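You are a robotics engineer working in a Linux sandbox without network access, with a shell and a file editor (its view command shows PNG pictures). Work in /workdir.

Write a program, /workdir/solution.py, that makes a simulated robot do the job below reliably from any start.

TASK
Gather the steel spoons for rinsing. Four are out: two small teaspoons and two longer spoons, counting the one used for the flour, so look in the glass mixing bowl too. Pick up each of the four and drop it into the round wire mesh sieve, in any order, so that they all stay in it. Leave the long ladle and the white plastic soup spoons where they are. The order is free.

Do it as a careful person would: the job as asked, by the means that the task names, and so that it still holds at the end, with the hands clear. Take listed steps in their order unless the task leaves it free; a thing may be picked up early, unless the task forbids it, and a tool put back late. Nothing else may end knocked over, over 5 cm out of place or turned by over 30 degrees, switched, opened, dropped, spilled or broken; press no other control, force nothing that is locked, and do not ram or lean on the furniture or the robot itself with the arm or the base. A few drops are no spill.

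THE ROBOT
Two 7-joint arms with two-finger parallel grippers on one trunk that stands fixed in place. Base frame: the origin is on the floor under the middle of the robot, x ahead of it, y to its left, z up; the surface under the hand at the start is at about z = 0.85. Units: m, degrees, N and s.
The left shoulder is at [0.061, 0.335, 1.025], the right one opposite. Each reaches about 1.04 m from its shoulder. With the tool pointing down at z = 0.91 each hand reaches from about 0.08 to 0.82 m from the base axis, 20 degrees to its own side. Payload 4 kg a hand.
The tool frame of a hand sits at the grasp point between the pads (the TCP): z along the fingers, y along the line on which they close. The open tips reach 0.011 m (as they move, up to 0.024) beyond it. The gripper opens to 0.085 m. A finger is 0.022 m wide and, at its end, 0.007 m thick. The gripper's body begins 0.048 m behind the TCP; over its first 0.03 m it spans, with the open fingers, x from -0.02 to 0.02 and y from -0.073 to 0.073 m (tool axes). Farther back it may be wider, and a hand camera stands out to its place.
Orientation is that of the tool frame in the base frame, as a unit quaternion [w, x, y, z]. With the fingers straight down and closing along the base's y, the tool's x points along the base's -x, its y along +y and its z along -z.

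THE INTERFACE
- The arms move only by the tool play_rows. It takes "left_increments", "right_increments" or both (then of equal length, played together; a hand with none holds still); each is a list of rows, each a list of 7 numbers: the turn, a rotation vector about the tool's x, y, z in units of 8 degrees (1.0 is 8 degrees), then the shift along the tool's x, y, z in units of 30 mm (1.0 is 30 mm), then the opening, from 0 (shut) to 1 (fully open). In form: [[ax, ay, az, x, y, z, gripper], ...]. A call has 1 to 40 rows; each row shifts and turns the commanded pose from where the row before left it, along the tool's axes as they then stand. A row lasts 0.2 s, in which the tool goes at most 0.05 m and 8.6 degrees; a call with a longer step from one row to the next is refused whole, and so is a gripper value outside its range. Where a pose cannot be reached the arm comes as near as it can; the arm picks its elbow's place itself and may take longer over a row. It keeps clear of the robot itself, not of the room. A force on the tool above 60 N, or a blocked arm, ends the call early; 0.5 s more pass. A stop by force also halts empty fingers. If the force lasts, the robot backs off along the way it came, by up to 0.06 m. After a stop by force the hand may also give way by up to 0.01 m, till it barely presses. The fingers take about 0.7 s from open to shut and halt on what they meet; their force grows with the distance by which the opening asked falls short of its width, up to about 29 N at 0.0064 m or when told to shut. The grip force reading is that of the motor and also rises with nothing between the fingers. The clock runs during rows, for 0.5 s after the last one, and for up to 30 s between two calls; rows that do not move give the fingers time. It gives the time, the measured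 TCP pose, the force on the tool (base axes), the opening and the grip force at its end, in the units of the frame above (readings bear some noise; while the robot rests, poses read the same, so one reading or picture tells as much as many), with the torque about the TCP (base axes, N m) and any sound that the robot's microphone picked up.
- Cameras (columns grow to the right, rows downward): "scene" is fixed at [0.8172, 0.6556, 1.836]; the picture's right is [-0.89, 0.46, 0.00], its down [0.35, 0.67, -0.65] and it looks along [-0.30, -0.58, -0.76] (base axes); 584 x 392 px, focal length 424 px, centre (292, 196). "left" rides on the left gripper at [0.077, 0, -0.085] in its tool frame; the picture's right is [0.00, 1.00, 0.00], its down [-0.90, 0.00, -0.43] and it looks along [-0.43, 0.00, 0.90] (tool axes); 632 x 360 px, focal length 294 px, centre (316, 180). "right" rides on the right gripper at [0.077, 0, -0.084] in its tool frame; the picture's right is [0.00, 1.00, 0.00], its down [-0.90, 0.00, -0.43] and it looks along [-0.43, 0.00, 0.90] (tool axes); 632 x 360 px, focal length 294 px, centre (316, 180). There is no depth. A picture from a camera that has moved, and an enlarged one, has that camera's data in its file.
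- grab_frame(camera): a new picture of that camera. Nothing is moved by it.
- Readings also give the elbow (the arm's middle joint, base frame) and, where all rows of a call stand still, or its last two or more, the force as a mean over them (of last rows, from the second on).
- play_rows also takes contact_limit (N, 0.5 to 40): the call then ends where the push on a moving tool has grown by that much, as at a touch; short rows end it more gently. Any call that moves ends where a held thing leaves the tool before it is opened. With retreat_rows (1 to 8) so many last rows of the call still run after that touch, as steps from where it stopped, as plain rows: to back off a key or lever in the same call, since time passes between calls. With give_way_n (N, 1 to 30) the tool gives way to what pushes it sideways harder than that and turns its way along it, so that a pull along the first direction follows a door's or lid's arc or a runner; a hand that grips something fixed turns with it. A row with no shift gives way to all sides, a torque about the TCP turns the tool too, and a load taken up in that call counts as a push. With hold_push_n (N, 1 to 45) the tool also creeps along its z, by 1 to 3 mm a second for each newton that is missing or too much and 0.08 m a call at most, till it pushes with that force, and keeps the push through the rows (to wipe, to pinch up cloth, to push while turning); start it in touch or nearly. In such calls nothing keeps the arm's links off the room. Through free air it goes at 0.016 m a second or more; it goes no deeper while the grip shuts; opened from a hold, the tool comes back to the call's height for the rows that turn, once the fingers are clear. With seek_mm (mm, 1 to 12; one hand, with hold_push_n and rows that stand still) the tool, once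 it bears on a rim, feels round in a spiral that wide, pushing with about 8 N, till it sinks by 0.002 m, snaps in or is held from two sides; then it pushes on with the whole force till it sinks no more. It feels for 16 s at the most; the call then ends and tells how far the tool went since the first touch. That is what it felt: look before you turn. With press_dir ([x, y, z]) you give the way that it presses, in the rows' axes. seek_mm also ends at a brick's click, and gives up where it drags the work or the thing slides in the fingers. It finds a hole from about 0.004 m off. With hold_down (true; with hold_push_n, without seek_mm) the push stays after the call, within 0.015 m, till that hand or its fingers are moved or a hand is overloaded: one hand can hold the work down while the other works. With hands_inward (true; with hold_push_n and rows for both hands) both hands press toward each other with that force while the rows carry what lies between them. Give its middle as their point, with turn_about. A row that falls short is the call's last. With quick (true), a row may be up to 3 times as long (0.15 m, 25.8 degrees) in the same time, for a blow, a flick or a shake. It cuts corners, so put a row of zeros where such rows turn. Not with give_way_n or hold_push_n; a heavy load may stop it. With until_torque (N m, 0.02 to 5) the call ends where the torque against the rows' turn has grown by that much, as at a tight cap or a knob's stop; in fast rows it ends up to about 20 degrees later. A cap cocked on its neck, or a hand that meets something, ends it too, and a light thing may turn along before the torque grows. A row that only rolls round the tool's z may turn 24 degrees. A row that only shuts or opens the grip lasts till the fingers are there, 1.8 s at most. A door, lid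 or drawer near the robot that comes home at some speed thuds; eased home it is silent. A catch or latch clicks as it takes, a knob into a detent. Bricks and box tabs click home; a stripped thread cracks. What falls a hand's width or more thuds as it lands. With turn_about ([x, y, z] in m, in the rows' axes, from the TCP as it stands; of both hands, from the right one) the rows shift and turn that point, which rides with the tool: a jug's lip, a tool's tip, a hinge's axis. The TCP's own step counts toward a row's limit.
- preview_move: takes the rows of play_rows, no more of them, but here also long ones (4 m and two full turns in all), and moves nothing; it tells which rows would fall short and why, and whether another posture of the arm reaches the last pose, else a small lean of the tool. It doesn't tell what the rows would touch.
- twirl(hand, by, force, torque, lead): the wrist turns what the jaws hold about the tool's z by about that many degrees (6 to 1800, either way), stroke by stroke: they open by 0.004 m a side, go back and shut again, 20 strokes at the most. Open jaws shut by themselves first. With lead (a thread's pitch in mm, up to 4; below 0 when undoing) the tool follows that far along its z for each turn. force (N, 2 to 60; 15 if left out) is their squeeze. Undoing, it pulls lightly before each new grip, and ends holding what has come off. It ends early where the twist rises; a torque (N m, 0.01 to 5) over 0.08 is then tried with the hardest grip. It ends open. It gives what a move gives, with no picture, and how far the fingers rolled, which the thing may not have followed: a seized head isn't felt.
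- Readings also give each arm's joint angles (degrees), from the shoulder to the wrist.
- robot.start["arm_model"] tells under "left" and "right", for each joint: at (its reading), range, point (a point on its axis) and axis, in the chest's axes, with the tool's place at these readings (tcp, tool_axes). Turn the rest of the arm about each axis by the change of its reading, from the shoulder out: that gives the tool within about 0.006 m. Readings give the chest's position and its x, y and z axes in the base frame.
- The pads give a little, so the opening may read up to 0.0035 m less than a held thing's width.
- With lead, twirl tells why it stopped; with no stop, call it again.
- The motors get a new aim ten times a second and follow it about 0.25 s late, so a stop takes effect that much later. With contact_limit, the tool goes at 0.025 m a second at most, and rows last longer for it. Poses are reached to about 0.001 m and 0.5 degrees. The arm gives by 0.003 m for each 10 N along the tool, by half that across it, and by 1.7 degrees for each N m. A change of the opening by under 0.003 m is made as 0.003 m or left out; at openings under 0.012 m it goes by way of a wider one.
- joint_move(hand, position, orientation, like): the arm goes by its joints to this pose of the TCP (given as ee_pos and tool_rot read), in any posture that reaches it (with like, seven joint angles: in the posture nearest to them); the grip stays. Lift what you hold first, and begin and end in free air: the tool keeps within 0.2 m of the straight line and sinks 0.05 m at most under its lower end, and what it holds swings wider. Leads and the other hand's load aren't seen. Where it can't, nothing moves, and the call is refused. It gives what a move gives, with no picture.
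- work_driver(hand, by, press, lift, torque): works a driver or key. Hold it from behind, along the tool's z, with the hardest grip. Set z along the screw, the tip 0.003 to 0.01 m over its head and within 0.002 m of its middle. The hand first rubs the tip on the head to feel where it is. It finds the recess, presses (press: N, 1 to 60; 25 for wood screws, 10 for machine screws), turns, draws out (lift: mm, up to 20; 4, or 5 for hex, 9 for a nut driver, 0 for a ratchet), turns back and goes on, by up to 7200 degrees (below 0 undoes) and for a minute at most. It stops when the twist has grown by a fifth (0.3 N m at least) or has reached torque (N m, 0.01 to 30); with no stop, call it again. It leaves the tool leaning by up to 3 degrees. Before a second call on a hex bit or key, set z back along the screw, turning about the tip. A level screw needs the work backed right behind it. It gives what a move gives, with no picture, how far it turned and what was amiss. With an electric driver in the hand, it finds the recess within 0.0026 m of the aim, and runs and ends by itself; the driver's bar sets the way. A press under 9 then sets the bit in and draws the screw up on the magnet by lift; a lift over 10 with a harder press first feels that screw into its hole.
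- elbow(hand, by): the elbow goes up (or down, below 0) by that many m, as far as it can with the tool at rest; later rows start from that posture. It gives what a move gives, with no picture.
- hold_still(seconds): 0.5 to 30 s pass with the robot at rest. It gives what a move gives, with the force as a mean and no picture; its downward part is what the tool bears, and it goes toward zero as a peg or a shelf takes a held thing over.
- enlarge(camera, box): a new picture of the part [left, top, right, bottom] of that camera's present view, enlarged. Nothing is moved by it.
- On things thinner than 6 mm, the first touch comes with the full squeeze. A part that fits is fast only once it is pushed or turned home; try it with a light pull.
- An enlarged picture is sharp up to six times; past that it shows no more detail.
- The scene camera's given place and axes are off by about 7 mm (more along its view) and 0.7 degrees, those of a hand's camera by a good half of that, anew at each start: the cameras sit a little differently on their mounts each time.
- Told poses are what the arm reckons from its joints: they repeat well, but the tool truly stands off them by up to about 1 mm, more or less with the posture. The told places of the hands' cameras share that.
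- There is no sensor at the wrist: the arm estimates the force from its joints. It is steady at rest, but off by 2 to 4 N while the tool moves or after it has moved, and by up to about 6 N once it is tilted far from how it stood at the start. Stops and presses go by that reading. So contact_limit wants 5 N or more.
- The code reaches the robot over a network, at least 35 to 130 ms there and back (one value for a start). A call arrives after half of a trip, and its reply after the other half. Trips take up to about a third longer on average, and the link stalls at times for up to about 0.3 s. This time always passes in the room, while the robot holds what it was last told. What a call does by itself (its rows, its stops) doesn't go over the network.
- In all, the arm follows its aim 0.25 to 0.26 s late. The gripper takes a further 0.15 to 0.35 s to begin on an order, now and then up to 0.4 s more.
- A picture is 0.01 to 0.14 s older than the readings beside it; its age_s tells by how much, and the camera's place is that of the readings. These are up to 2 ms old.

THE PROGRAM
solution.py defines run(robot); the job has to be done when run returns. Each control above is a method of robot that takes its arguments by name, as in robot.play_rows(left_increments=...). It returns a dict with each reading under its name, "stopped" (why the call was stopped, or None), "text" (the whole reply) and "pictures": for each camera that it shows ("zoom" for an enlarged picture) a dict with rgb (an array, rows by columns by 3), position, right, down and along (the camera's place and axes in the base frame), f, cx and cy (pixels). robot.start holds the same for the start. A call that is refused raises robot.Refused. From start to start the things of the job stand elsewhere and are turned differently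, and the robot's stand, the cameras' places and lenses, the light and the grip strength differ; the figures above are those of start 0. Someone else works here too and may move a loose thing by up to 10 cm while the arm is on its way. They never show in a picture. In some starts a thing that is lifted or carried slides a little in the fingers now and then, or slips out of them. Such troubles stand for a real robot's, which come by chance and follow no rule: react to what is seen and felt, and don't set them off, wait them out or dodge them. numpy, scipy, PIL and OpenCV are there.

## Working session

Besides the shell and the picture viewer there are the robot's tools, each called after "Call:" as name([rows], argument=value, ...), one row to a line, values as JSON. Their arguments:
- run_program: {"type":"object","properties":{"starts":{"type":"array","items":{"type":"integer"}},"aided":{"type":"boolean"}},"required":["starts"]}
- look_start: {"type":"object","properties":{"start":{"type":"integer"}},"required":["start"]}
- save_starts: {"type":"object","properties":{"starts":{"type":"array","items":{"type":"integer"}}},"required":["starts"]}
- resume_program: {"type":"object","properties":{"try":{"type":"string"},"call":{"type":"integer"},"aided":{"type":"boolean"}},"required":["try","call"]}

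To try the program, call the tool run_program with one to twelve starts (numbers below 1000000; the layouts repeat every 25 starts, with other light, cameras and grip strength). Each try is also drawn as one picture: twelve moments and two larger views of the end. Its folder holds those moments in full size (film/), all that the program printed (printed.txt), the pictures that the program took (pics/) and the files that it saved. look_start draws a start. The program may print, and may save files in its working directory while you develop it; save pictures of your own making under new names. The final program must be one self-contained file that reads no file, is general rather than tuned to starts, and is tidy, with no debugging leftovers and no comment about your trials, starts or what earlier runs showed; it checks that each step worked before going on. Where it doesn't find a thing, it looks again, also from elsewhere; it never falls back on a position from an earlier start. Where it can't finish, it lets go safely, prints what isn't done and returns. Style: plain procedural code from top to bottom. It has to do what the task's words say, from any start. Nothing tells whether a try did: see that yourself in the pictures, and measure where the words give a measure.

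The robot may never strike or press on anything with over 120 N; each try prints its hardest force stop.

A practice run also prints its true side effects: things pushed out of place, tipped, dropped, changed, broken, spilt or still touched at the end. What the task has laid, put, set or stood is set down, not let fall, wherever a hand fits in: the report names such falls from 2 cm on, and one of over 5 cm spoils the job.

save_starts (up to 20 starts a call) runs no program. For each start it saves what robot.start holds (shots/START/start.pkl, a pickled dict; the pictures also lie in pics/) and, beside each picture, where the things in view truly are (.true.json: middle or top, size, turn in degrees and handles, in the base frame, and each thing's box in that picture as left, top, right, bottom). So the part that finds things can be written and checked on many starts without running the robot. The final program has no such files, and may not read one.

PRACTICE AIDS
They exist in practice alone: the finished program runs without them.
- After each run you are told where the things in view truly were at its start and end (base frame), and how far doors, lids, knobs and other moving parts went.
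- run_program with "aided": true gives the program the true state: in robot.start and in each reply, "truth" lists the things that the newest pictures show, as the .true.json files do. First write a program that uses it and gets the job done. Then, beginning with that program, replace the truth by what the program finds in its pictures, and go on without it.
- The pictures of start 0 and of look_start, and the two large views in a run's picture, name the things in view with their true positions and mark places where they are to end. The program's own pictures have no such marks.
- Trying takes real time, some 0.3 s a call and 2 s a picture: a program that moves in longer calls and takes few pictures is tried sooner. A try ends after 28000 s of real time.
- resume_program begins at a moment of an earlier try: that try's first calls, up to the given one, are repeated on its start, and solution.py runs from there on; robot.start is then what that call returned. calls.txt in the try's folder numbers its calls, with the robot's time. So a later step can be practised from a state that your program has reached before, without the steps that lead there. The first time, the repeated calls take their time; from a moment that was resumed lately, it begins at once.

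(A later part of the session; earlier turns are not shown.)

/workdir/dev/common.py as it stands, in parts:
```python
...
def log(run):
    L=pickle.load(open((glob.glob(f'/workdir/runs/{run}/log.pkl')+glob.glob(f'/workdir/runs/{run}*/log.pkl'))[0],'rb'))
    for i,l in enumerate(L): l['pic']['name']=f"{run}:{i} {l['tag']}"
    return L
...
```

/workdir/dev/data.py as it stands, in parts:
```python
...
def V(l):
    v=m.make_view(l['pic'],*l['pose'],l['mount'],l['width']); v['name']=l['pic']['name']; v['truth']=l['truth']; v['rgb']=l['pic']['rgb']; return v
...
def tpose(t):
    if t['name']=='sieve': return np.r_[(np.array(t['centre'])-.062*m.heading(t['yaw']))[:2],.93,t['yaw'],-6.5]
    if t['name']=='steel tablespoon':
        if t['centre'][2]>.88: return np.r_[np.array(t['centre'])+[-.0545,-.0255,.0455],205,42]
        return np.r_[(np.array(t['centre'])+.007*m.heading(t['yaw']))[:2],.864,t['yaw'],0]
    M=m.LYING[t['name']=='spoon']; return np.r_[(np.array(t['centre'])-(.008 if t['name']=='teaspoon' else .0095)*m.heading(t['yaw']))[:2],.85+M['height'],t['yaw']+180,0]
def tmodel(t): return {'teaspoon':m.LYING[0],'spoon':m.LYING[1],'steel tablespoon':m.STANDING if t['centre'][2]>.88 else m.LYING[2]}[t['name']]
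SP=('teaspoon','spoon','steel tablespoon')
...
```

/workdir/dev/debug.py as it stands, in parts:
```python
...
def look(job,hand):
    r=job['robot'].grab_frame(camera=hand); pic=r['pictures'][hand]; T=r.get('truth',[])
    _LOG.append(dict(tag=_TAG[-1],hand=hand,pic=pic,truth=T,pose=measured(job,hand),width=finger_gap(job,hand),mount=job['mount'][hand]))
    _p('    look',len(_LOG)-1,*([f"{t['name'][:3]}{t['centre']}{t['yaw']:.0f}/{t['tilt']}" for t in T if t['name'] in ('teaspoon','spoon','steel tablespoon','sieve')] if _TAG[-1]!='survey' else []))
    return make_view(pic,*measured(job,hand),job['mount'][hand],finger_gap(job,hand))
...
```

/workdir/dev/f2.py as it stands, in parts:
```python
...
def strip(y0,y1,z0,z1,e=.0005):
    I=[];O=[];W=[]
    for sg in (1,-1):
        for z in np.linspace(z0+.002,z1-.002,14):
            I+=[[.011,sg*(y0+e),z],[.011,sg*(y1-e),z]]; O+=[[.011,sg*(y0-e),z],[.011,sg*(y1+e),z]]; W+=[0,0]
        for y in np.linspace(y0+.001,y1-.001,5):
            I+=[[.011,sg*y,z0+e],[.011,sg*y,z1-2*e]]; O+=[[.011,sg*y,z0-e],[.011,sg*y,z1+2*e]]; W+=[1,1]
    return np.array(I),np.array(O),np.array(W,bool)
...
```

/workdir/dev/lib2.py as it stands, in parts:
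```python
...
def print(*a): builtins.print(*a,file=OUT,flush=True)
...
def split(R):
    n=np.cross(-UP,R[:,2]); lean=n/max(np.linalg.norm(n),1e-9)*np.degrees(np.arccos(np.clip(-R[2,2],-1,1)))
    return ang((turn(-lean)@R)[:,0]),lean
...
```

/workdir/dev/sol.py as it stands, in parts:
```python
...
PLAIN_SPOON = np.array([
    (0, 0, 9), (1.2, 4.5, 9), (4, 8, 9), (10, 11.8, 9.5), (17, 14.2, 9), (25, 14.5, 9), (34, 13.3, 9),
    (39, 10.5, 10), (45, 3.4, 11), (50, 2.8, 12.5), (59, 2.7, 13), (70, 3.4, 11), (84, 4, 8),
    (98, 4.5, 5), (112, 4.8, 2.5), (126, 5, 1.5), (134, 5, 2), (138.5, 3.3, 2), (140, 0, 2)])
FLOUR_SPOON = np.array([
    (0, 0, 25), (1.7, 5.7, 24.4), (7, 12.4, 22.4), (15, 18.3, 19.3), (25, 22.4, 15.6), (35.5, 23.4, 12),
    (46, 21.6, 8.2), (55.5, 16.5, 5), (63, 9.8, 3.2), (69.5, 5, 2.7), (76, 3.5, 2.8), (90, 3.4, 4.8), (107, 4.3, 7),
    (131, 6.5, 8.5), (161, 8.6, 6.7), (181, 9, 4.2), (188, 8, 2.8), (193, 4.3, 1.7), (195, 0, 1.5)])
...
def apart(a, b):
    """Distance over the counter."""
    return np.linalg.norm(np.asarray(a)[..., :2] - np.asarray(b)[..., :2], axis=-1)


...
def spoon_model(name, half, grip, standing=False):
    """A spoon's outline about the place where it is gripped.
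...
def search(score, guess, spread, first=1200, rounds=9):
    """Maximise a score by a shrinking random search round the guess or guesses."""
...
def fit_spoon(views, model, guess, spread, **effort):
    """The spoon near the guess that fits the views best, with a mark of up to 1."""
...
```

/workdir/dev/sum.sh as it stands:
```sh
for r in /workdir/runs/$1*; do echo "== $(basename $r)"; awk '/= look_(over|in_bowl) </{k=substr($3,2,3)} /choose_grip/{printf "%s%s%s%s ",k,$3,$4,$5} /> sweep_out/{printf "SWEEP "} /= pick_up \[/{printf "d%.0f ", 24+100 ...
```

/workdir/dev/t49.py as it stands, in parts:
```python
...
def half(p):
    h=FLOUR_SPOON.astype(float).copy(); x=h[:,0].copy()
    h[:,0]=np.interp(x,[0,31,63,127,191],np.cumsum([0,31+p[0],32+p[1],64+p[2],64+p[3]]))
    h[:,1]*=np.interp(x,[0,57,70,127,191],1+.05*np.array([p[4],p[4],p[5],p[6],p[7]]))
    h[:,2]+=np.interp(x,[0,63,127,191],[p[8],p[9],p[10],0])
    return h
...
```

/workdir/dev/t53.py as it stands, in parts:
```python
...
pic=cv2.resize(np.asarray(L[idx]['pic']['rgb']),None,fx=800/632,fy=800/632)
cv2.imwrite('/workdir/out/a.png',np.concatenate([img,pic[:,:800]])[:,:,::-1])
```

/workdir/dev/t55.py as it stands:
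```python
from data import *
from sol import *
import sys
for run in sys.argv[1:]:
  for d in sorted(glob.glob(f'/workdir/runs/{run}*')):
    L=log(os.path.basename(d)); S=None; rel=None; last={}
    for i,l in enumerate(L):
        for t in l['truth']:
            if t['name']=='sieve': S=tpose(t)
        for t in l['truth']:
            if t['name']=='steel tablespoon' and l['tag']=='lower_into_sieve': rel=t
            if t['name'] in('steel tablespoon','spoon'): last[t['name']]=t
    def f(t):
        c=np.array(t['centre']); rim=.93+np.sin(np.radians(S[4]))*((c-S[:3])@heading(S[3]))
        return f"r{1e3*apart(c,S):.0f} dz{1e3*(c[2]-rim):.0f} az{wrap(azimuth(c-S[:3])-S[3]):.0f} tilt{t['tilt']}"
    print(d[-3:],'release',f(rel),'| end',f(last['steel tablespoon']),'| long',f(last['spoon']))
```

Call:
run_program(starts=[146,139,158,103,104,106], aided=true)

```text
start 146: the program ran to its end; ended at 288 s after 177 calls; force stops 0; side effects: none; picture: runs/025_start146/film.png
truly, at the start (base frame, m): teaspoon middle [0.329, 0.241, 0.857], turned 179.0 degrees; sieve middle [0.312, -0.031, 0.896], turned -96.0 degrees; teaspoon middle [0.58, 0.16, 0.857], turned 0.0 degrees; spoon middle [0.411, 0.461, 0.859], turned -67.0 degrees; steel tablespoon middle [0.818, -0.167, 0.905], turned -152.0 degrees; ladle middle [0.55, -0.1, 0.894], turned -86.0 degrees; chopped green chilli bowl middle [0.645, 0.005, 0.868], turned -90.0 degrees; chopped coriander bowl middle [0.655, -0.09, 0.868], turned -90.0 degrees; chopped onion bowl middle [0.65, 0.1, 0.868], turned -90.0 degrees
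truly, at the end (base frame, m): teaspoon middle [0.329, 0.038, 0.889], turned -176.0 degrees; sieve middle [0.309, -0.031, 0.896], turned -96.0 degrees; teaspoon middle [0.334, 0.017, 0.892], turned 170.0 degrees; spoon middle [0.336, -0.003, 0.908], turned 155.0 degrees; steel tablespoon middle [0.268, 0.036, 0.92], turned 176.0 degrees; measuring jug middle [0.665, -0.315, 0.922], turned -125.0 degrees; ladle middle [0.55, -0.1, 0.894], turned -86.0 degrees; glass mixing bowl middle [0.852, -0.131, 0.89], turned -90.0 degrees; chopped coriander bowl middle [0.655, -0.09, 0.868], turned -90.0 degrees; skimmer middle [0.881, -0.52, 1.237], turned -175.0 degrees; chopped green chilli bowl middle [0.645, 0.005, 0.868], turned -90.0 degrees; used soup spoon middle [0.879, 0.033, 0.869], turned 24.0 degrees; steel kadai pan middle [0.695, -0.64, 1.036], turned -65.0 degrees; turner middle [0.88, -0.62, 1.246], turned 180.0 degrees; chopped onion bowl middle [0.65, 0.1, 0.868], turned -90.0 degrees; big burner pan support middle [0.695, -0.64, 0.964], turned -90.0 degrees
truly, parts that move: big burner knob turns from 0 (shut) to 170 (open) degrees: 0 at the start, 0 to 0 on the way, 0 at the end; small burner knob turns from 0 (shut) to 170 (open) degrees: 0 at the start, 0 to 0 on the way, 0 at the end; kitchen scale tare button slides from 0 (shut) to 2 (open) mm: -0 at the start, -0 to -0 on the way, -0 at the end; top brown cabinet drawer slides from 0 (shut) to 575 (open) mm: 0 at the start, 0 to 0 on the way, 0 at the end; second brown cabinet drawer slides from 0 (shut) to 575 (open) mm: 0 at the start, 0 to 0 on the way, 0 at the end
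All four spoons were dropped into the sieve, and none is left outside it.

start 139: the program ran to its end; ended at 281 s after 181 calls; force stops 0; side effects: none; picture: runs/025_start139/film.png
truly, at the start (base frame, m): teaspoon middle [0.283, 0.159, 0.857], turned -77.0 degrees; sieve middle [0.316, -0.107, 0.896], turned -84.0 degrees; teaspoon middle [0.58, 0.06, 0.857], turned 0.0 degrees; spoon middle [0.372, 0.319, 0.859], turned 154.0 degrees; steel tablespoon middle [0.818, -0.267, 0.905], turned -152.0 degrees; ladle middle [0.55, -0.2, 0.894], turned -86.0 degrees; chopped green chilli bowl middle [0.645, -0.095, 0.868], turned -90.0 degrees; kitchen scale tare button middle [0.532, 0.4, 0.869], slid to -0.0 (shut 0.0, open 0.002)
truly, at the end (base frame, m): teaspoon middle [0.322, -0.061, 0.891], turned 155.0 degrees; sieve middle [0.316, -0.107, 0.896], turned -84.0 degrees; teaspoon middle [0.341, -0.057, 0.897], turned 180.0 degrees; spoon middle [0.347, -0.02, 0.911], turned -178.0 degrees; steel tablespoon middle [0.264, -0.05, 0.923], turned -170.0 degrees; measuring jug middle [0.665, -0.415, 0.922], turned -125.0 degrees; ladle middle [0.55, -0.2, 0.894], turned -86.0 degrees; glass mixing bowl middle [0.852, -0.231, 0.89], turned -90.0 degrees; chopped coriander bowl middle [0.655, -0.19, 0.868], turned -90.0 degrees; chopped green chilli bowl middle [0.645, -0.095, 0.868], turned -90.0 degrees; skimmer middle [0.881, -0.62, 1.237], turned -175.0 degrees; used soup spoon middle [0.879, -0.067, 0.869], turned 24.0 degrees; chopped onion bowl middle [0.65, 0.0, 0.868], turned -90.0 degrees; steel kadai pan middle [0.695, -0.74, 1.036], turned -65.0 degrees; small steel plate middle [0.852, -0.026, 0.86], turned -90.0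 degrees; soup spoon middle [0.835, 0.0, 0.869], turned 104.0 degrees
truly, parts that move: kitchen scale tare button slides from 0 (shut) to 2 (open) mm: -0 at the start, -0 to -0 on the way, -0 at the end; big burner knob turns from 0 (shut) to 170 (open) degrees: 0 at the start, 0 to 0 on the way, 0 at the end; top brown cabinet drawer slides from 0 (shut) to 575 (open) mm: 0 at the start, 0 to 0 on the way, 0 at the end; second brown cabinet drawer slides from 0 (shut) to 575 (open) mm: 0 at the start, 0 to 0 on the way, 0 at the end
All four spoons were dropped into the sieve, and none is left outside it.

start 158: the program ran to its end; ended at 1030 s after 566 calls; force stops 0; side effects: ladle was pushed out of place; ladle was to be left alone; picture: runs/025_start158/film.png
truly, at the start (base frame, m): teaspoon middle [0.34, 0.17, 0.857], turned 0.0 degrees; sieve middle [0.33, -0.05, 0.896], turned -90.0 degrees; teaspoon middle [0.53, 0.11, 0.857], turned 0.0 degrees; spoon middle [0.224, 0.394, 0.859], turned 62.0 degrees; steel tablespoon middle [0.768, -0.217, 0.905], turned -152.0 degrees; ladle middle [0.5, -0.15, 0.894], turned -86.0 degrees; chopped green chilli bowl middle [0.595, -0.045, 0.868], turned -90.0 degrees; chopped coriander bowl middle [0.605, -0.14, 0.868], turned -90.0 degrees; spice box lid middle [0.545, 0.26, 0.857], turned -90.0 degrees; chopped onion bowl middle [0.6, 0.05, 0.868], turned -90.0 degrees
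truly, at the end (base frame, m): sieve middle [0.34, -0.054, 0.896], turned -80.0 degrees; teaspoon middle [0.327, -0.002, 0.89], turned 36.0 degrees; spoon middle [0.376, 0.013, 0.909], turned -147.0 degrees; steel tablespoon middle [0.333, 0.049, 0.911], turned 47.0 degrees; measuring jug middle [0.615, -0.365, 0.922], turned -125.0 degrees; ladle middle [0.559, -0.146, 0.886], turned -95.0 degrees; glass mixing bowl middle [0.802, -0.181, 0.89], turned -90.0 degrees; chopped coriander bowl middle [0.605, -0.14, 0.868], turned -90.0 degrees; skimmer middle [0.831, -0.57, 1.237], turned -175.0 degrees; chopped green chilli bowl middle [0.595, -0.045, 0.868], turned -90.0 degrees; used soup spoon middle [0.829, -0.017, 0.869], turned 24.0 degrees; steel kadai pan middle [0.645, -0.69, 1.036], turned -65.0 degrees; turner middle [0.83, -0.67, 1.246], turned 180.0 degrees; big burner pan support middle [0.645, -0.69, 0.964], turned -90.0 degrees; chopped onion bowl middle [0.6, 0.05, 0.868], turned -90.0 degrees; small steel plate middle [0.802, 0.024, 0.86], turned -90.0 degrees
truly, parts that move: big burner knob turns from 0 (shut) to 170 (open) degrees: 0 at the start, 0 to 0 on the way, 0 at the end; small burner knob turns from 0 (shut) to 170 (open) degrees: 0 at the start, 0 to 0 on the way, 0 at the end; kitchen scale tare button slides from 0 (shut) to 2 (open) mm: -0 at the start, -0 to -0 on the way, -0 at the end; pot cupboard drawer slides from 0 (shut) to 575 (open) mm: 0 at the start, 0 to 0 on the way, 0 at the end
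Not done: a steel spoon may still be outside the sieve.

start 103: the program ran to its end; ended at 302 s after 193 calls; force stops 0; side effects: none; picture: runs/025_start103/film.png
truly, at the start (base frame, m): teaspoon middle [0.351, 0.301, 0.857], turned -44.0 degrees; sieve middle [0.37, -0.082, 0.896], turned 89.0 degrees; teaspoon middle [0.58, 0.11, 0.857], turned 0.0 degrees; spoon middle [0.343, 0.498, 0.859], turned 25.0 degrees; steel tablespoon middle [0.818, -0.217, 0.905], turned -152.0 degrees; kitchen scale tare button middle [0.532, 0.45, 0.869], slid to -0.0 (shut 0.0, open 0.002); spice box lid middle [0.595, 0.26, 0.857], turned -90.0 degrees; ladle middle [0.55, -0.15, 0.894], turned -86.0 degrees; chopped green chilli bowl middle [0.645, -0.045, 0.868], turned -90.0 degrees; kitchen scale middle [0.615, 0.51, 0.859], turned -87.0 degrees; chopped onion bowl middle [0.65, 0.05, 0.868], turned -90.0 degrees; chopped coriander bowl middle [0.655, -0.14, 0.868], turned -90.0 degrees; cumin seed cup middle [0.753, 0.274, 0.868], turned -90.0 degrees; gram flour canister lid middle [0.84, 0.46, 0.97], turned -90.0 degrees; mustard seed cup middle [0.796, 0.321, 0.868], turned -90.0 degrees; coriander powder cup middle [0.772, 0.213, 0.868], turned -90.0 degrees
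truly, at the end (base frame, m): teaspoon middle [0.39, -0.144, 0.89], turned 161.0 degrees; sieve middle [0.37, -0.082, 0.896], turned 89.0 degrees; teaspoon middle [0.379, -0.164, 0.891], turned 112.0 degrees; spoon middle [0.354, -0.181, 0.914], turned 102.0 degrees; steel tablespoon middle [0.328, -0.141, 0.911], turned -143.0 degrees; measuring jug middle [0.665, -0.365, 0.922], turned -125.0 degrees; ladle middle [0.55, -0.15, 0.894], turned -86.0 degrees; glass mixing bowl middle [0.852, -0.181, 0.89], turned -90.0 degrees; chopped coriander bowl middle [0.655, -0.14, 0.868], turned -90.0 degrees; chopped green chilli bowl middle [0.645, -0.045, 0.868], turned -90.0 degrees; used soup spoon middle [0.879, -0.017, 0.869], turned 24.0 degrees; chopped onion bowl middle [0.65, 0.05, 0.868], turned -90.0 degrees; small steel plate middle [0.852, 0.024, 0.86], turned -90.0 degrees; big burner pan support middle [0.695, -0.69, 0.964], turned -90.0 degrees; soup spoon middle [0.835, 0.05, 0.869], turned 104.0 degrees
truly, parts that move: kitchen scale tare button slides from 0 (shut) to 2 (open) mm: -0 at the start, -0 to -0 on the way, -0 at the end; big burner knob turns from 0 (shut) to 170 (open) degrees: 0 at the start, 0 to 0 on the way, 0 at the end
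All four spoons were dropped into the sieve, and none is left outside it.

start 104: the program ran to its end; ended at 323 s after 192 calls; force stops 0; side effects: none; picture: runs/025_start104/film.png
truly, at the start (base frame, m): teaspoon middle [0.242, 0.375, 0.857], turned -7.0 degrees; sieve middle [0.33, -0.05, 0.896], turned -90.0 degrees; teaspoon middle [0.53, 0.11, 0.857], turned 0.0 degrees; spoon middle [0.309, 0.23, 0.859], turned -178.0 degrees; steel tablespoon middle [0.768, -0.217, 0.905], turned -152.0 degrees; spice box lid middle [0.545, 0.26, 0.857], turned -90.0 degrees; kitchen scale tare button middle [0.482, 0.45, 0.869], slid to -0.0 (shut 0.0, open 0.002); chopped onion bowl middle [0.6, 0.05, 0.868], turned -90.0 degrees; ladle middle [0.5, -0.15, 0.894], turned -86.0 degrees; kitchen scale middle [0.565, 0.51, 0.859], turned -87.0 degrees; cumin seed cup middle [0.703, 0.274, 0.868], turned -90.0 degrees
truly, at the end (base frame, m): teaspoon middle [0.351, 0.022, 0.891], turned -137.0 degrees; sieve middle [0.329, -0.05, 0.896], turned -91.0 degrees; teaspoon middle [0.37, -0.001, 0.9], turned 170.0 degrees; spoon middle [0.357, -0.029, 0.906], turned 149.0 degrees; steel tablespoon middle [0.283, 0.006, 0.921], turned -174.0 degrees; measuring jug middle [0.615, -0.365, 0.922], turned -125.0 degrees; ladle middle [0.5, -0.15, 0.894], turned -86.0 degrees; glass mixing bowl middle [0.802, -0.181, 0.89], turned -90.0 degrees; chopped coriander bowl middle [0.605, -0.14, 0.868], turned -90.0 degrees; skimmer middle [0.831, -0.57, 1.237], turned -175.0 degrees; chopped green chilli bowl middle [0.595, -0.045, 0.868], turned -90.0 degrees; used soup spoon middle [0.829, -0.017, 0.869], turned 24.0 degrees; steel kadai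 pan middle [0.645, -0.69, 1.036], turned -65.0 degrees; chopped onion bowl middle [0.6, 0.05, 0.868], turned -90.0 degrees; turner middle [0.83, -0.67, 1.246], turned 180.0 degrees; small steel plate middle [0.802, 0.024, 0.86], turned -90.0 degrees
truly, parts that move: kitchen scale tare button slides from 0 (shut) to 2 (open) mm: -0 at the start, -0 to -0 on the way, -0 at the end; big burner knob turns from 0 (shut) to 170 (open) degrees: 0 at the start, 0 to 0 on the way, 0 at the end; small burner knob turns from 0 (shut) to 170 (open) degrees: 0 at the start, 0 to 0 on the way, 0 at the end; top brown cabinet drawer slides from 0 (shut) to 575 (open) mm: 0 at the start, 0 to 0 on the way, 0 at the end; second brown cabinet drawer slides from 0 (shut) to 575 (open) mm: 0 at the start, 0 to 0 on the way, 0 at the end
All four spoons were dropped into the sieve, and none is left outside it.

start 106: the program ran to its end; ended at 280 s after 177 calls; force stops 0; side effects: none; picture: runs/025_start106/film.png
truly, at the start (base frame, m): teaspoon middle [0.342, 0.317, 0.857], turned -67.0 degrees; sieve middle [0.361, -0.093, 0.896], turned -81.0 degrees; teaspoon middle [0.63, 0.11, 0.857], turned 0.0 degrees; spoon middle [0.417, 0.468, 0.859], turned 10.0 degrees; steel tablespoon middle [0.868, -0.217, 0.905], turned -152.0 degrees; ladle middle [0.6, -0.15, 0.894], turned -86.0 degrees; chopped green chilli bowl middle [0.695, -0.045, 0.868], turned -90.0 degrees; chopped coriander bowl middle [0.705, -0.14, 0.868], turned -90.0 degrees; chopped onion bowl middle [0.7, 0.05, 0.868], turned -90.0 degrees; measuring jug middle [0.715, -0.365, 0.922], turned -125.0 degrees
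truly, at the end (base frame, m): teaspoon middle [0.362, -0.052, 0.892], turned 164.0 degrees; sieve middle [0.359, -0.093, 0.896], turned -81.0 degrees; teaspoon middle [0.384, -0.029, 0.9], turned -169.0 degrees; spoon middle [0.383, -0.014, 0.91], turned -172.0 degrees; steel tablespoon middle [0.298, -0.055, 0.921], turned -170.0 degrees; measuring jug middle [0.715, -0.365, 0.922], turned -125.0 degrees; ladle middle [0.6, -0.15, 0.894], turned -86.0 degrees; glass mixing bowl middle [0.902, -0.181, 0.89], turned -90.0 degrees; chopped coriander bowl middle [0.705, -0.14, 0.868], turned -90.0 degrees; skimmer middle [0.931, -0.57, 1.237], turned -175.0 degrees; chopped green chilli bowl middle [0.695, -0.045, 0.868], turned -90.0 degrees; used soup spoon middle [0.929, -0.017, 0.869], turned 24.0 degrees; steel kadai pan middle [0.745, -0.69, 1.036], turned -65.0 degrees; turner middle [0.93, -0.67, 1.246], turned 180.0 degrees; chopped onion bowl middle [0.7, 0.05, 0.868], turned -90.0 degrees; big burner pan support middle [0.745, -0.69, 0.964], turned -90.0 degrees
truly, parts that move: big burner knob turns from 0 (shut) to 170 (open) degrees: 0 at the start, 0 to 0 on the way, 0 at the end; kitchen scale tare button slides from 0 (shut) to 2 (open) mm: -0 at the start, -0 to -0 on the way, -0 at the end; top brown cabinet drawer slides from 0 (shut) to 575 (open) mm: 0 at the start, 0 to 0 on the way, 0 at the end; second brown cabinet drawer slides from 0 (shut) to 575 (open) mm: 0 at the start, 0 to 0 on the way, 0 at the end
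All four spoons were dropped into the sieve, and none is left outside it.
```

```bash
cd /workdir; sh dev/sum.sh 025 | cut -c1-900; cd dev; python3 t55.py 025
```

```text
== 025_start103
| survey tea(0.000,0,0) nopick no; tea(-0.010,-10,0) d8 SLIDE ok; tea(0.000,-15,0) d5 ok; lon(0.000,5,0) d10 ok; flo(0.000,17,0) d10 ok; | survey 
== 025_start104
| survey tea(0.000,0,-5) d6 ok; tea(0.000,0,0) nopick no; tea(-0.010,0,0) d8 ok; lon(0.000,0,0) d10 ok; flo(0.000,17,0) d10 ok; | survey 
== 025_start106
| survey tea(0.000,-5,-5) d5 ok; tea(0.000,5,0) d7 ok; lon(0.000,5,0) d10 ok; flo(0.000,17,0) d10 ok; | survey 
== 025_start139
| survey tea(0.000,-5,-5) d5 ok; tea(0.000,0,5) d6 ok; lon(0.000,0,0) d10 ok; flo(0.000,17,0) d10 ok; | survey 
== 025_start146
| survey tea(0.000,0,0) d8 ok; tea(0.000,0,0) d8 ok; lon(0.000,0,0) d10 ok; flo(0.000,17,0) d10 ok; | survey 
== 025_start158
| survey tea(0.000,0,0) d8 SLIP no; refind tea(0.000,0,0) d8 ok; lon(0.010,0,0) d9 SLIP no; flo(0.000,17,0) d10 SLIP no; flo(0.000,17,0) d10 tip tip tip refind SLIP no; | survey refind tea(0.020,-25,-20) SWEEP no; refind flo(-0.010,25,0) d-3 refind SLIP no; refind lon(0.000,0,0) d10 ok; | survey flo(0.000,15,-10) d0 SLIDE no; flo(-0.010,0,0) d6 ok; | survey | survey | survey tea(0.000,-10,0) d2 SLIDE ok; 
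103 release r34 dz8 az108 tilt13 | end r41 dz-19 az87 tilt21 | long r40 dz-20 az159 tilt38
104 release r39 dz12 az-82 tilt15 | end r47 dz-8 az-82 tilt9 | long r49 dz-19 az34 tilt34
106 release r32 dz11 az-80 tilt10 | end r56 dz-7 az-75 tilt6 | long r38 dz-21 az109 tilt36
139 release r40 dz12 az-91 tilt13 | end r46 dz-7 az-90 tilt15 | long r45 dz-21 az118 tilt35
146 release r38 dz8 az-86 tilt22 | end r48 dz-10 az-90 tilt8 | long r39 dz-18 az37 tilt31
158 release r42 dz-23 az166 tilt23 | end r42 dz-24 az165 tilt17 | long r47 dz-21 az87 tilt148
```

View /workdir/runs/025_start158/film.png

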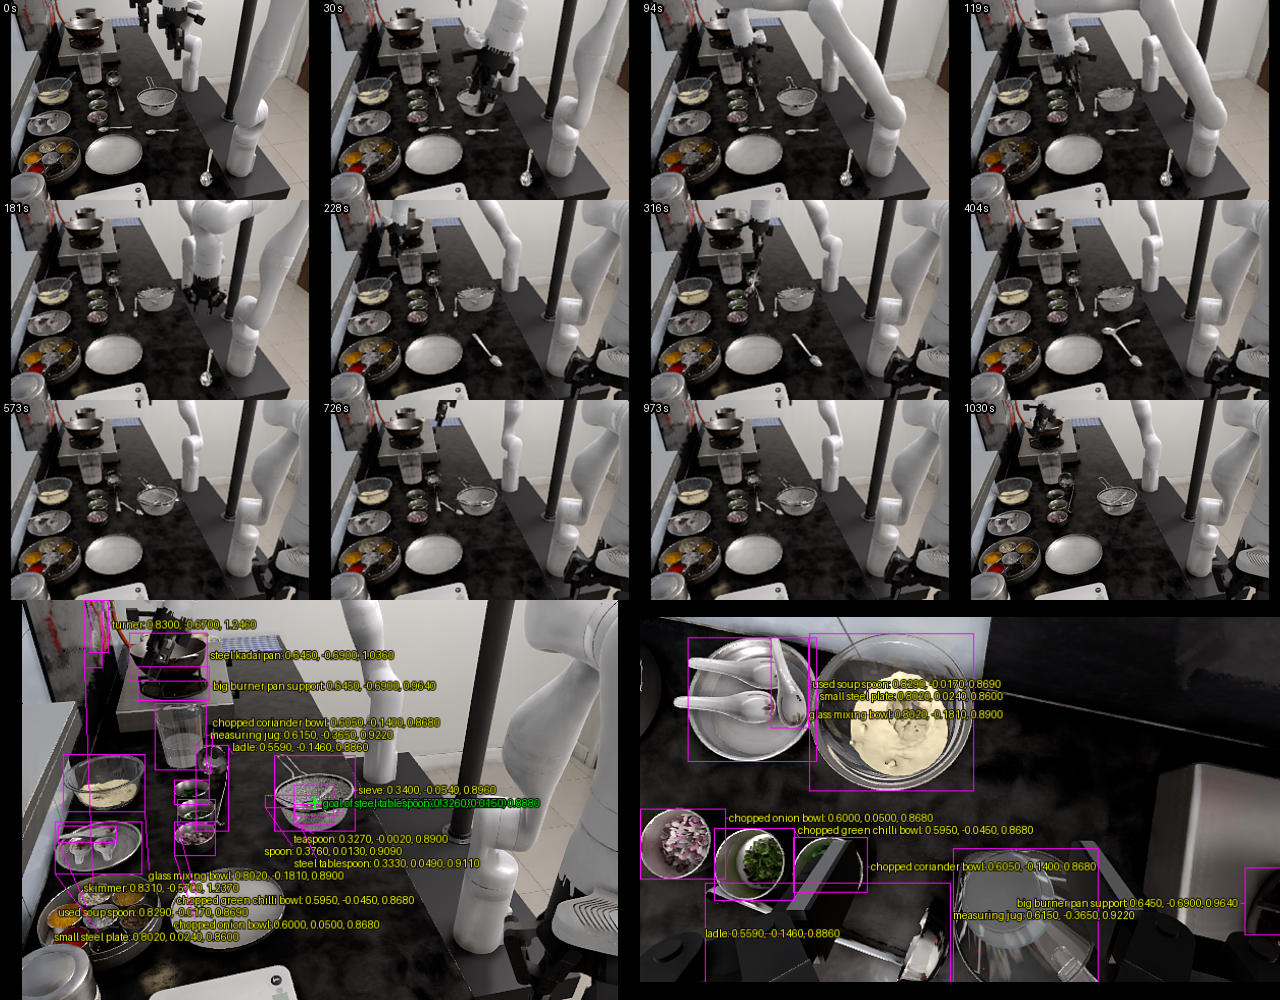

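```bash
cd /workdir; grep -nE "held thing|choose_grip|choose_sweep|= pick_up|= lift|flour_load|> (tip_off|survey|sweep_out|slide_clear|refind)|= look_over|= fetch" runs/025_start158/trace.txt | sed -E 's/; the commanded pose.*//; s/\((left|right) hand\)//' | cut -c1-165 | head -90; python3 - <<'E'
import sys; sys.path.insert(0,'/workdir/dev')
from common import *
L=log('025_start158'); last={}
for i,l in enumerate(L):
    for t in l['truth']:
        if t['name'] in('ladle','sieve'):
            k=(t['centre'],round(t['yaw']),t['tilt'])
            if k!=last.get(t['name']): print(i,l['tag'],t['name'],k); last[t['name']]=k
E
```

```text
3:> survey
47:  = look_over <teaspoon [0.5216 0.1101 0.8593 180.9 0.0] 0.98>
48:  = choose_grip (0.000, 0, 0)
59:  = pick_up [0.0000 0.0000 -0.0162 0.0 0.0]
60:> slide_clear
69:  = lift [0.0000 0.0000 -0.0162 0.0 0.0]
72:    l move [0.3149 0.0152 1.0657] -5 w 0.0 t 111.2 thud FAIL at [0.4162 0.0617 1.0477] stopped in row 14 : the held thing left the tool
75:  = fetch False
81:  = look_over None
87:> refind_sieve
97:  = look_over <teaspoon [0.3316 0.1693 0.8593 181.2 0.0] 0.98>
98:  = choose_grip (0.000, 0, 0)
110:  = pick_up [0.0000 0.0000 -0.0162 0.0 0.0]
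111:> slide_clear
120:  = lift [0.0000 0.0000 -0.0162 0.0 0.0]
137:  = fetch True
143:  = look_over <long spoon [0.2200 0.3849 0.8628 243.3 0.0] 0.96>
144:  = choose_grip (0.010, 0, 0)
155:  = pick_up [-0.0097 0.0000 -0.0151 0.0 -6.7]
156:> slide_clear
165:  = lift [-0.0097 0.0000 -0.0151 0.0 -6.7]
168:    l move [0.3428 -0.0014 1.0878] 38 w 0.0 t 198.2 thud FAIL at [0.3416 0.2386 1.0526] stopped in row 10 : the held thing left the tool
171:  = fetch False
177:  = look_over None
189:  = choose_grip (0.000, 17, 0)
200:  = pick_up [-0.0000 0.0000 -0.0140 180.0 54.7]
201:> slide_clear
204:    r move [0.7027 -0.2476 1.0177] 25 w 0.0 t 234.7  FAIL at [0.7025 -0.2475 1.0182] stopped in row 2 : the held thing left the tool
205:  = lift None
207:  = fetch False
218:  = choose_grip (0.000, 17, 0)
229:  = pick_up [0.0000 0.0000 -0.0140 180.0 55.1]
230:> slide_clear
236:  = flour_load 0.993
237:> tip_off
251:  = flour_load 0.583
252:> tip_off
266:  = flour_load 1.000
267:> tip_off
279:  = lift [0.0012 0.0000 -0.0100 180.5 76.6]
295:> refind_sieve
296:    r travel [0.2442 0.0404 1.2000] 50 w 0.0 t 318.3  FAIL at [0.3098 0.0473 1.1859] stopped : the held thing left the tool
308:  = fetch False
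319:> survey
362:> refind_sieve
372:  = look_over <teaspoon [0.4261 -0.0327 0.8593 256.6 0.0] 0.66>
373:  = choose_grip (0.020, -25, -20)
374:> sweep_out
375:  = choose_sweep (0.042, 346.645, 45)
387:  = fetch False
394:  = look_over None
400:> refind_sieve
410:  = look_over <flour spoon [0.3224 0.1366 0.8575 203.5 0.0] 0.94>
411:  = choose_grip (-0.010, 25, 0)
423:  = pick_up [0.0094 0.0000 -0.0269 0.0 -25.0]
424:> slide_clear
433:  = lift [0.0094 0.0000 -0.0269 0.0 -25.0]
449:> refind_sieve
458:    l move [0.3437 0.0249 1.0528] 39 w 0.0 t 519.4  FAIL at [0.3217 0.0078 1.0847] stopped in row 14 : the held thing left the tool
460:  = fetch False
466:> refind_sieve
476:  = look_over None
482:  = look_over <long spoon [0.3550 0.2732 0.8628 293.5 0.0] 0.70>
483:  = choose_grip (0.000, 0, 0)
494:  = pick_up [0.0000 0.0000 -0.0140 0.0 9.3]
495:> slide_clear
504:  = lift [0.0000 0.0000 -0.0140 0.0 9.3]
521:  = fetch True
533:> survey
576:  = look_over <flour spoon [0.2620 -0.1073 0.8575 132.1 0.0] 0.99>
577:  = choose_grip (0.000, 15, -10)
589:  = pick_up [-0.0000 0.0000 -0.0239 0.0 -14.8]
590:> slide_clear
596:  = fetch False
603:  = look_over <flour spoon [0.2609 -0.1747 0.8575 126.9 0.0] 0.99>
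604:  = choose_grip (-0.010, 0, 0)
616:  = pick_up [0.0100 0.0000 -0.0180 0.0 0.0]
617:> slide_clear
626:  = lift [0.0100 0.0000 -0.0180 0.0 0.0]
643:  = fetch True
654:> survey
698:  = look_over None
710:> survey
753:  = look_over None
761:  = look_over None
769:  = look_over None
780:> survey
824:  = look_over <teaspoon [0.4553 -0.0268 0.8593 311.2 0.0] 0.70>
825:  = choose_grip (0.000, -10, 0)
836:  = pick_up [-0.0000 0.0000 -0.0223 0.0 17.5]
0 survey sieve ([0.33, -0.05, 0.896], -90, 0)
0 survey ladle ([0.5, -0.15, 0.894], -86, 0)
15 look_over sieve ([0.332, -0.063, 0.889], -91, 15)
46 refind_sieve sieve ([0.344, -0.062, 0.889], -78, 15)
64 look_over ladle ([0.509, -0.149, 0.894], -89, 4)
74 lower_into_sieve sieve ([0.339, -0.052, 0.897], -79, 1)
75 refind_sieve sieve ([0.338, -0.052, 0.896], -79, 0)
77 look_over sieve ([0.339, -0.065, 0.889], -78, 15)
88 look_in_bowl sieve ([0.34, -0.054, 0.896], -80, 0)
154 lift ladle ([0.557, -0.146, 0.886], -95, 53)
155 lift ladle ([0.559, -0.146, 0.886], -95, 56)
```

```bash
cd /workdir; python3 - <<'E'
import re,glob
for f in sorted(glob.glob('runs/02[345]*/trace.txt')):
    L=open(f).read().split('\n'); tag='';lk=''
    for l in L:
        if l.startswith('> '): tag=l[2:]
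        m=re.match(r'\s+look (\d+)',l)
        if m: lk=m[1]; s=re.search(r'sie(\[[^\]]*\]\S*)',l); s=s[1] if s else ''
        if ('= follow' in l and ('FAIL' in l or '158' in f)) or ('find_sieve' in l and '= find' in l and '158' in f): print(f[14:17],lk,tag[:9],l.strip()[2:],s.replace(', ',','))
E
```

```text
102 18 look_over follow [0.4274 0.0153 0.9298 269.8 -4.9] 0.26 FAIL [0.43,-0.05,0.896]-90/0
114 16 lower_int follow [0.3101 -0.0459 0.9328 276.8 -6.4] 0.32 FAIL [0.316,-0.107,0.896]-84/0
133 18 look_over follow [0.3288 0.0172 0.9336 269.6 -4.6] 0.27 FAIL [0.33,-0.05,0.896]-90/0
142 42 lower_int follow [0.3369 0.0082 0.9259 273.3 -7.0] 0.15 FAIL [0.335,-0.049,0.9]-88/5
158 5 survey find_sieve [0.3302 0.0139 0.9307 269.3 -6.8] 
158 16 look_over follow [0.3234 0.0047 0.9307 270.7 -6.8] 0.08 FAIL [0.332,-0.063,0.889]-91/15
158 18 refind_si find_sieve [0.3355 -0.0076 0.9353 270.0 -21.8] [0.332,-0.063,0.889]-91/15
158 23 lower_int follow [0.3346 -0.0088 0.9353 269.6 -21.8] 0.47 [0.332,-0.063,0.889]-91/15
158 24 lower_int follow [0.3332 -0.0102 0.9353 270.1 -21.8] 0.67 [0.332,-0.063,0.889]-91/15
158 25 lower_int follow [0.3316 -0.0102 0.9353 270.4 -21.8] 0.67 [0.332,-0.063,0.889]-91/15
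158 43 lower_int follow [0.3339 -0.0094 0.9353 269.2 -21.8] 0.43 [0.332,-0.063,0.889]-91/15
158 44 lower_int follow [0.3338 -0.0084 0.9353 269.1 -21.8] 0.62 [0.332,-0.063,0.889]-91/15
158 45 lower_int follow [0.3425 -0.0033 0.9353 268.0 -21.8] 0.08 FAIL [0.332,-0.063,0.889]-91/15
158 47 refind_si find_sieve [0.3318 -0.0089 0.9346 281.6 -19.9] [0.344,-0.062,0.889]-78/15
158 55 survey find_sieve [0.3336 -0.0094 0.9345 281.7 -19.4] 
158 60 look_over follow [0.3338 -0.0082 0.9345 283.4 -19.4] 0.25 FAIL [0.344,-0.062,0.889]-78/15
158 62 refind_si find_sieve [0.3361 -0.0081 0.9337 282.2 -20.5] [0.344,-0.062,0.889]-78/15
158 64 look_over follow [0.3374 -0.0113 0.9337 281.7 -20.5] 0.38 [0.344,-0.062,0.889]-78/15
158 65 look_over follow [0.3325 -0.0151 0.9337 284.7 -20.5] 0.26 FAIL [0.344,-0.062,0.889]-78/15
158 67 refind_si find_sieve [0.3364 -0.0081 0.9332 282.1 -20.8] [0.344,-0.062,0.889]-78/15
158 72 lower_int follow [0.3344 -0.0083 0.9332 282.0 -20.8] 0.77 [0.344,-0.062,0.889]-78/15
158 73 lower_int follow [0.3345 -0.0088 0.9332 280.9 -20.8] 0.78 [0.344,-0.062,0.889]-78/15
158 74 lower_int follow [0.3373 -0.0015 0.9332 279.3 -20.8] 0.28 FAIL [0.339,-0.052,0.897]-79/1
158 76 refind_si find_sieve [0.3273 0.0115 0.9283 281.9 -7.6] [0.338,-0.052,0.896]-79/0
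158 77 look_over follow [0.3213 0.0057 0.9283 279.2 -7.6] 0.33 FAIL [0.339,-0.065,0.889]-78/15
158 79 refind_si find_sieve [0.3283 -0.0130 0.9350 283.0 -21.4] [0.339,-0.065,0.889]-78/15
158 85 lower_int follow [0.3259 -0.0131 0.9350 283.8 -21.4] 0.44 [0.339,-0.065,0.889]-78/15
158 86 lower_int follow [0.3256 -0.0138 0.9350 283.2 -21.4] 0.47 [0.339,-0.065,0.889]-78/15
158 87 lower_int follow [0.3258 -0.0140 0.9350 282.6 -21.4] 0.50 [0.339,-0.065,0.889]-78/15
158 95 survey find_sieve [0.3295 0.0095 0.9312 279.9 -6.2] 
158 100 look_over follow [0.3280 0.0089 0.9312 280.1 -6.2] 0.89 [0.34,-0.054,0.896]-80/0
158 103 look_over follow [0.3281 0.0096 0.9312 279.8 -6.2] 0.82 [0.34,-0.054,0.896]-80/0
158 108 lower_int follow [0.3274 0.0087 0.9312 280.5 -6.2] 0.77 [0.34,-0.054,0.896]-80/0
158 109 lower_int follow [0.3280 0.0080 0.9312 279.9 -6.2] 0.82 [0.34,-0.054,0.896]-80/0
158 110 lower_int follow [0.3282 0.0074 0.9312 279.5 -6.2] 0.80 [0.34,-0.054,0.896]-80/0
158 118 survey find_sieve [0.3296 0.0090 0.9311 279.6 -6.6] 
158 123 look_over follow [0.3319 0.0072 0.9311 281.0 -6.6] 0.63 [0.34,-0.054,0.896]-80/0
158 131 survey find_sieve [0.3297 0.0084 0.9323 280.1 -7.1] 
158 136 look_over follow [0.3307 0.0078 0.9323 279.5 -7.1] 0.72 [0.34,-0.054,0.896]-80/0
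158 137 look_over follow [0.3340 0.0061 0.9323 280.7 -7.1] 0.53 [0.34,-0.054,0.896]-80/0
158 138 look_over follow [0.3281 0.0083 0.9323 280.1 -7.1] 0.86 [0.34,-0.054,0.896]-80/0
158 146 survey find_sieve [0.3291 0.0086 0.9306 279.9 -6.3] 
158 151 look_over follow [0.3316 0.0073 0.9306 281.2 -6.3] 0.65 [0.34,-0.054,0.896]-80/0
158 156 lower_int follow [0.3298 0.0073 0.9306 281.0 -6.3] 0.85 [0.34,-0.054,0.896]-80/0
158 157 lower_int follow [0.3296 0.0078 0.9306 281.1 -6.3] 0.85 [0.34,-0.054,0.896]-80/0
158 158 lower_int follow [0.3298 0.0083 0.9306 281.1 -6.3] 0.88 [0.34,-0.054,0.896]-80/0
158 159 look_over follow [0.3286 0.0080 0.9306 280.3 -6.3] 0.83 [0.34,-0.054,0.896]-80/0
```

```bash
cd /workdir/dev; python3 - <<'E'
from data import *
L=log('025_start158')
for i in (37,38,39,40,41,42,43,45,60,63,64,151,153,154):
    print(i,L[i]['tag'],[f"{t['name'][:3]}{t['centre']}{t['yaw']:.0f}/{t['tilt']}" for t in L[i]['truth'] if t['name'] in (('steel tablespoon',) if i<50 else ('teaspoon',))])
ims=[]
for i in (39,40,41,45,60,64,151,153):
    im=np.ascontiguousarray(L[i]['pic']['rgb']).copy(); cv2.putText(im,str(i),(8,24),0,.8,(0,255,0),2); ims.append(im)
cv2.imwrite('/workdir/out/a.png',np.concatenate([np.concatenate(ims[k:k+2],1) for k in range(0,8,2)])[:,:,::-1])
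E
```

```text
37 look_in_bowl ['ste[0.769, -0.209, 0.903]-157/16']
38 pick_up ['ste[0.769, -0.209, 0.903]-157/16']
39 pick_up ['ste[0.769, -0.209, 0.903]-157/16']
40 lift ['ste[0.741, -0.218, 0.93]-156/37']
41 lift ['ste[0.742, -0.19, 1.04]-161/48']
42 lift ['ste[0.737, -0.185, 1.045]-173/82']
43 lower_into_sieve ['ste[0.339, -0.003, 1.045]168/81']
45 lower_into_sieve ['ste[0.513, 0.006, 0.942]152/77']
60 look_over ['tea[0.349, 0.011, 0.9]-134/42', 'tea[0.426, -0.026, 0.858]80/176']
63 sweep_out ['tea[0.349, 0.011, 0.9]-134/42', 'tea[0.426, -0.026, 0.858]80/176']
64 look_over ['tea[0.349, 0.011, 0.9]-134/42', 'tea[0.447, -0.022, 0.858]133/176']
151 look_over ['tea[0.347, 0.021, 0.89]-126/36', 'tea[0.447, -0.022, 0.858]133/176']
153 pick_up ['tea[0.347, 0.021, 0.89]-126/36', 'tea[0.447, -0.022, 0.858]133/176']
154 lift ['tea[0.347, 0.021, 0.89]-126/36', 'tea[0.485, 0.036, 0.916]134/176']
```

View /workdir/out/a.png

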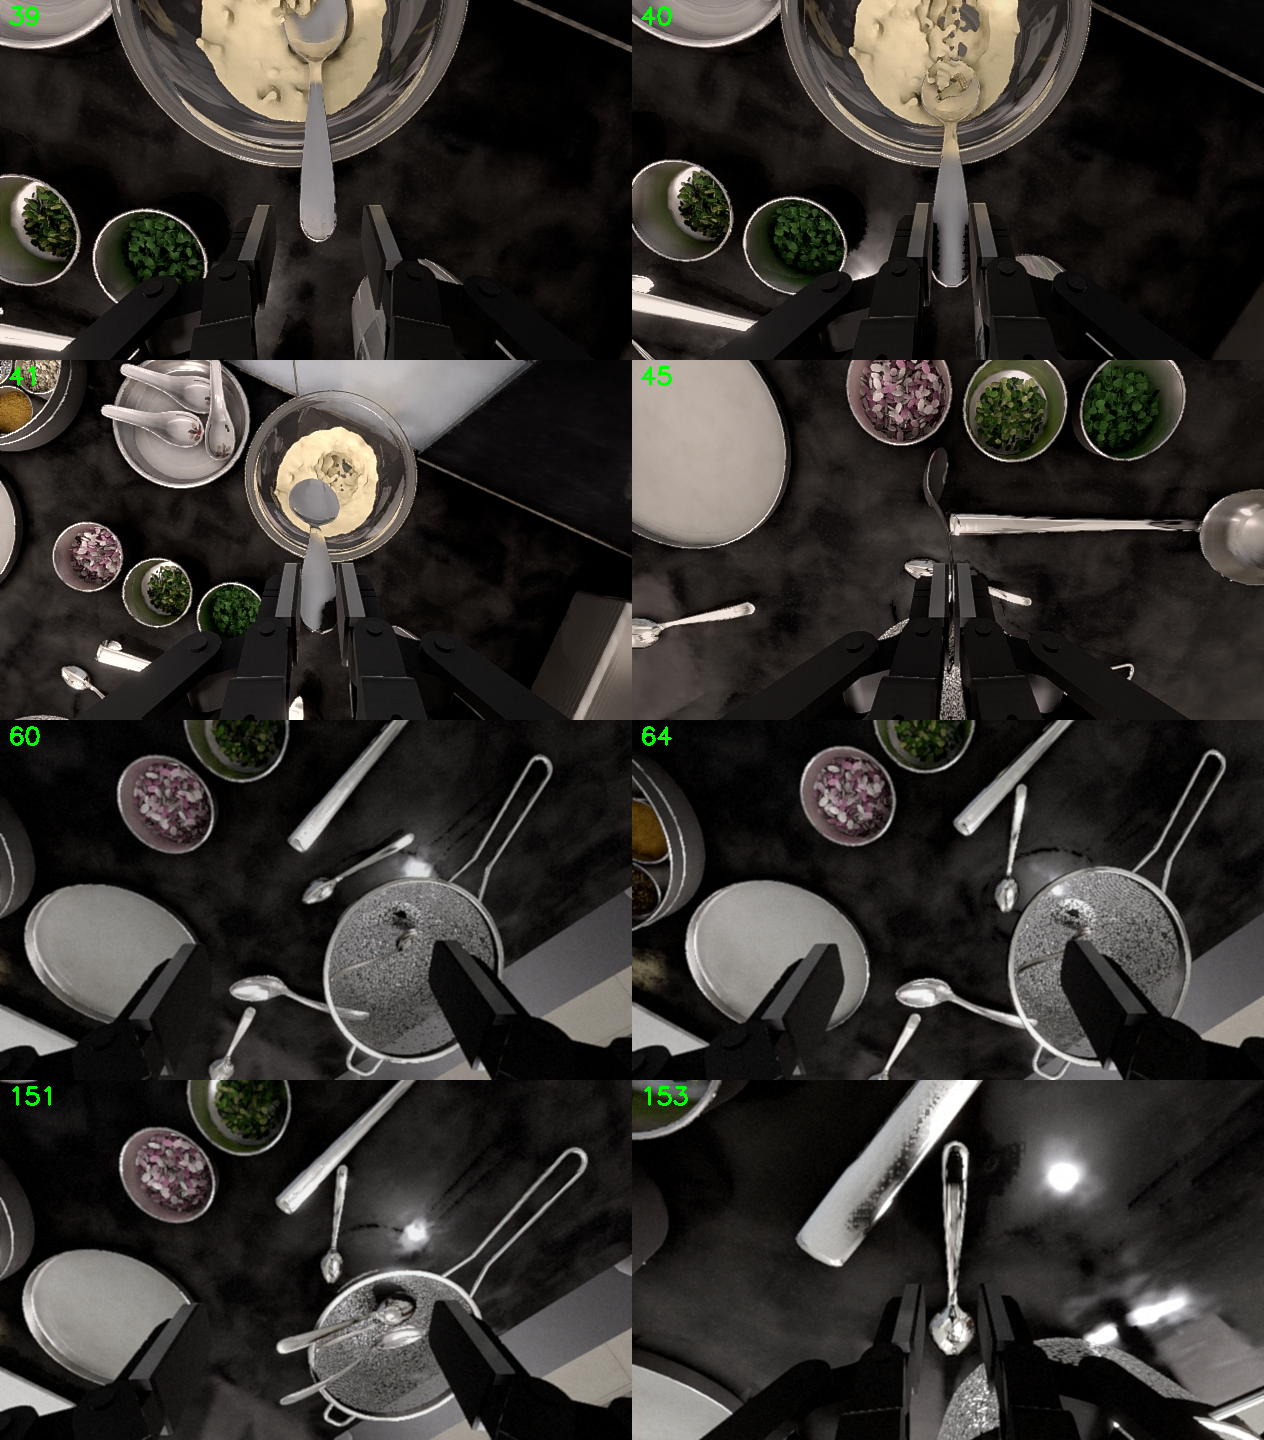

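```bash
cd /workdir; sed -n 229,296p runs/025_start158/trace.txt | grep -E "fit_in_hand|look|lower|flour|lift" | sed -E 's/(tea|spo|sie)\[[^]]*\]\S* ?//g' | cut -c1-110; sed -n 229,296p runs/025_start158/trace.txt | grep -oE " w 0\.[0-9]+" | uniq | tr -d '\n'; echo; cat > dev/t56.py <<'E'
from data import *
from sol import *
def flipped(half):
    h=half.copy(); x=h[:,0]; z=-h[:,2]
    best=None
    for k in np.linspace(-.3,.3,601):
        zz=z+k*x; zz=zz-zz.min(); c=np.interp(.42*x[-1],x,np.polyval(np.polyfit(x,zz,1),x))
        if best is None or c<best[0]: best=(c,zz,k)
    h[:,2]=best[1]+1.5; return h
if __name__=='__main__':
  print(np.round(flipped(PLAIN_SPOON)[:,2]),np.round(flipped(FLOUR_SPOON)[:,2]))
  FL={'teaspoon':spoon_model('t',flipped(PLAIN_SPOON),78),'spoon':spoon_model('l',flipped(PLAIN_SPOON)*1.35,104),'steel tablespoon':spoon_model('f',flipped(FLOUR_SPOON),115)}
  for d in sorted(glob.glob('/workdir/runs/0[012]*')):
    if not os.path.exists(d+'/log.pkl'): continue
    L=log(os.path.basename(d)); row={}
    for i,l in enumerate(L):
        if l['tag'] not in('look_over',): continue
        for t in l['truth']:
            if t['name'] in SP and t['tilt']>140 and t['centre'][2]<.87 and t['centre'][2]>.84 and apart(t['centre'],l['pose'][0])<.17:
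                v=V(l); p=tpose(t); M=tmodel(t); F=FL[t['name']]
                a=fit_spoon([v],M,p,[.01,.01,0,5,0]); q=p.copy(); q[2]=.85+F['height']; b=fit_spoon([v],F,q,[.01,.01,0,5,0])
                row.setdefault(t['name'][:3]+str(t['tilt']),[]).append(f"{i}:{a['mark']:.2f}/{b['mark']:.2f}")
    if row: print(d[-12:],{k:' '.join(v[:7]) for k,v in row.items()})
E
cd dev; python3 t56.py
```

```text
> lift
    look 40 ste[0.741, -0.218, 0.93]-156/37
  = fit_in_hand [0.0012 0.0000 -0.0100 180.5 76.6]
  = flour_load 0.993
    look 41 ste[0.742, -0.19, 1.04]-161/48
  = fit_in_hand [0.0012 0.0000 -0.0100 180.5 76.6]
  = flour_load 0.583
    look 42 ste[0.737, -0.185, 1.045]-173/82
  = fit_in_hand [0.0012 0.0000 -0.0100 180.5 76.6]
  = flour_load 1.000
  = lift [0.0012 0.0000 -0.0100 180.5 76.6]
> lower_into_sieve
    look 43 ste[0.339, -0.003, 1.045]168/81
  = fit_in_hand [0.0101 0.0005 -0.0142 179.7 112.2]
    look 44 ste[0.381, 0.0, 1.063]168/81
  = fit_in_hand [0.0198 0.0019 -0.0206 178.5 154.5]
    look 45 ste[0.513, 0.006, 0.942]152/77
  = lower_into_sieve False
 w 0.0173 w 0.0167 w 0.0041 w 0.0037 w 0.0027 w 0.0024 w 0.0
[ 2.  2.  2.  2.  3.  4.  4.  3.  3.  2.  2.  4.  8. 12. 15. 17. 17. 17.
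 17.] [ 2.  2.  3.  6.  8. 11. 13. 15. 16. 16. 15. 11.  7.  3.  2.  2.  2.  3.
  3.]
/013_start78 {'tea177': '70:0.70/0.74', 'tea176': '75:0.70/0.76'}
025_start158 {'tea176': '60:0.67/0.80 64:0.66/0.71 123:0.71/0.81 136:0.42/0.51 137:0.68/0.68 151:0.73/0.84', 'spo177': '65:0.50/0.62 77:0.53/0.67 80:0.70/0.80'}
```

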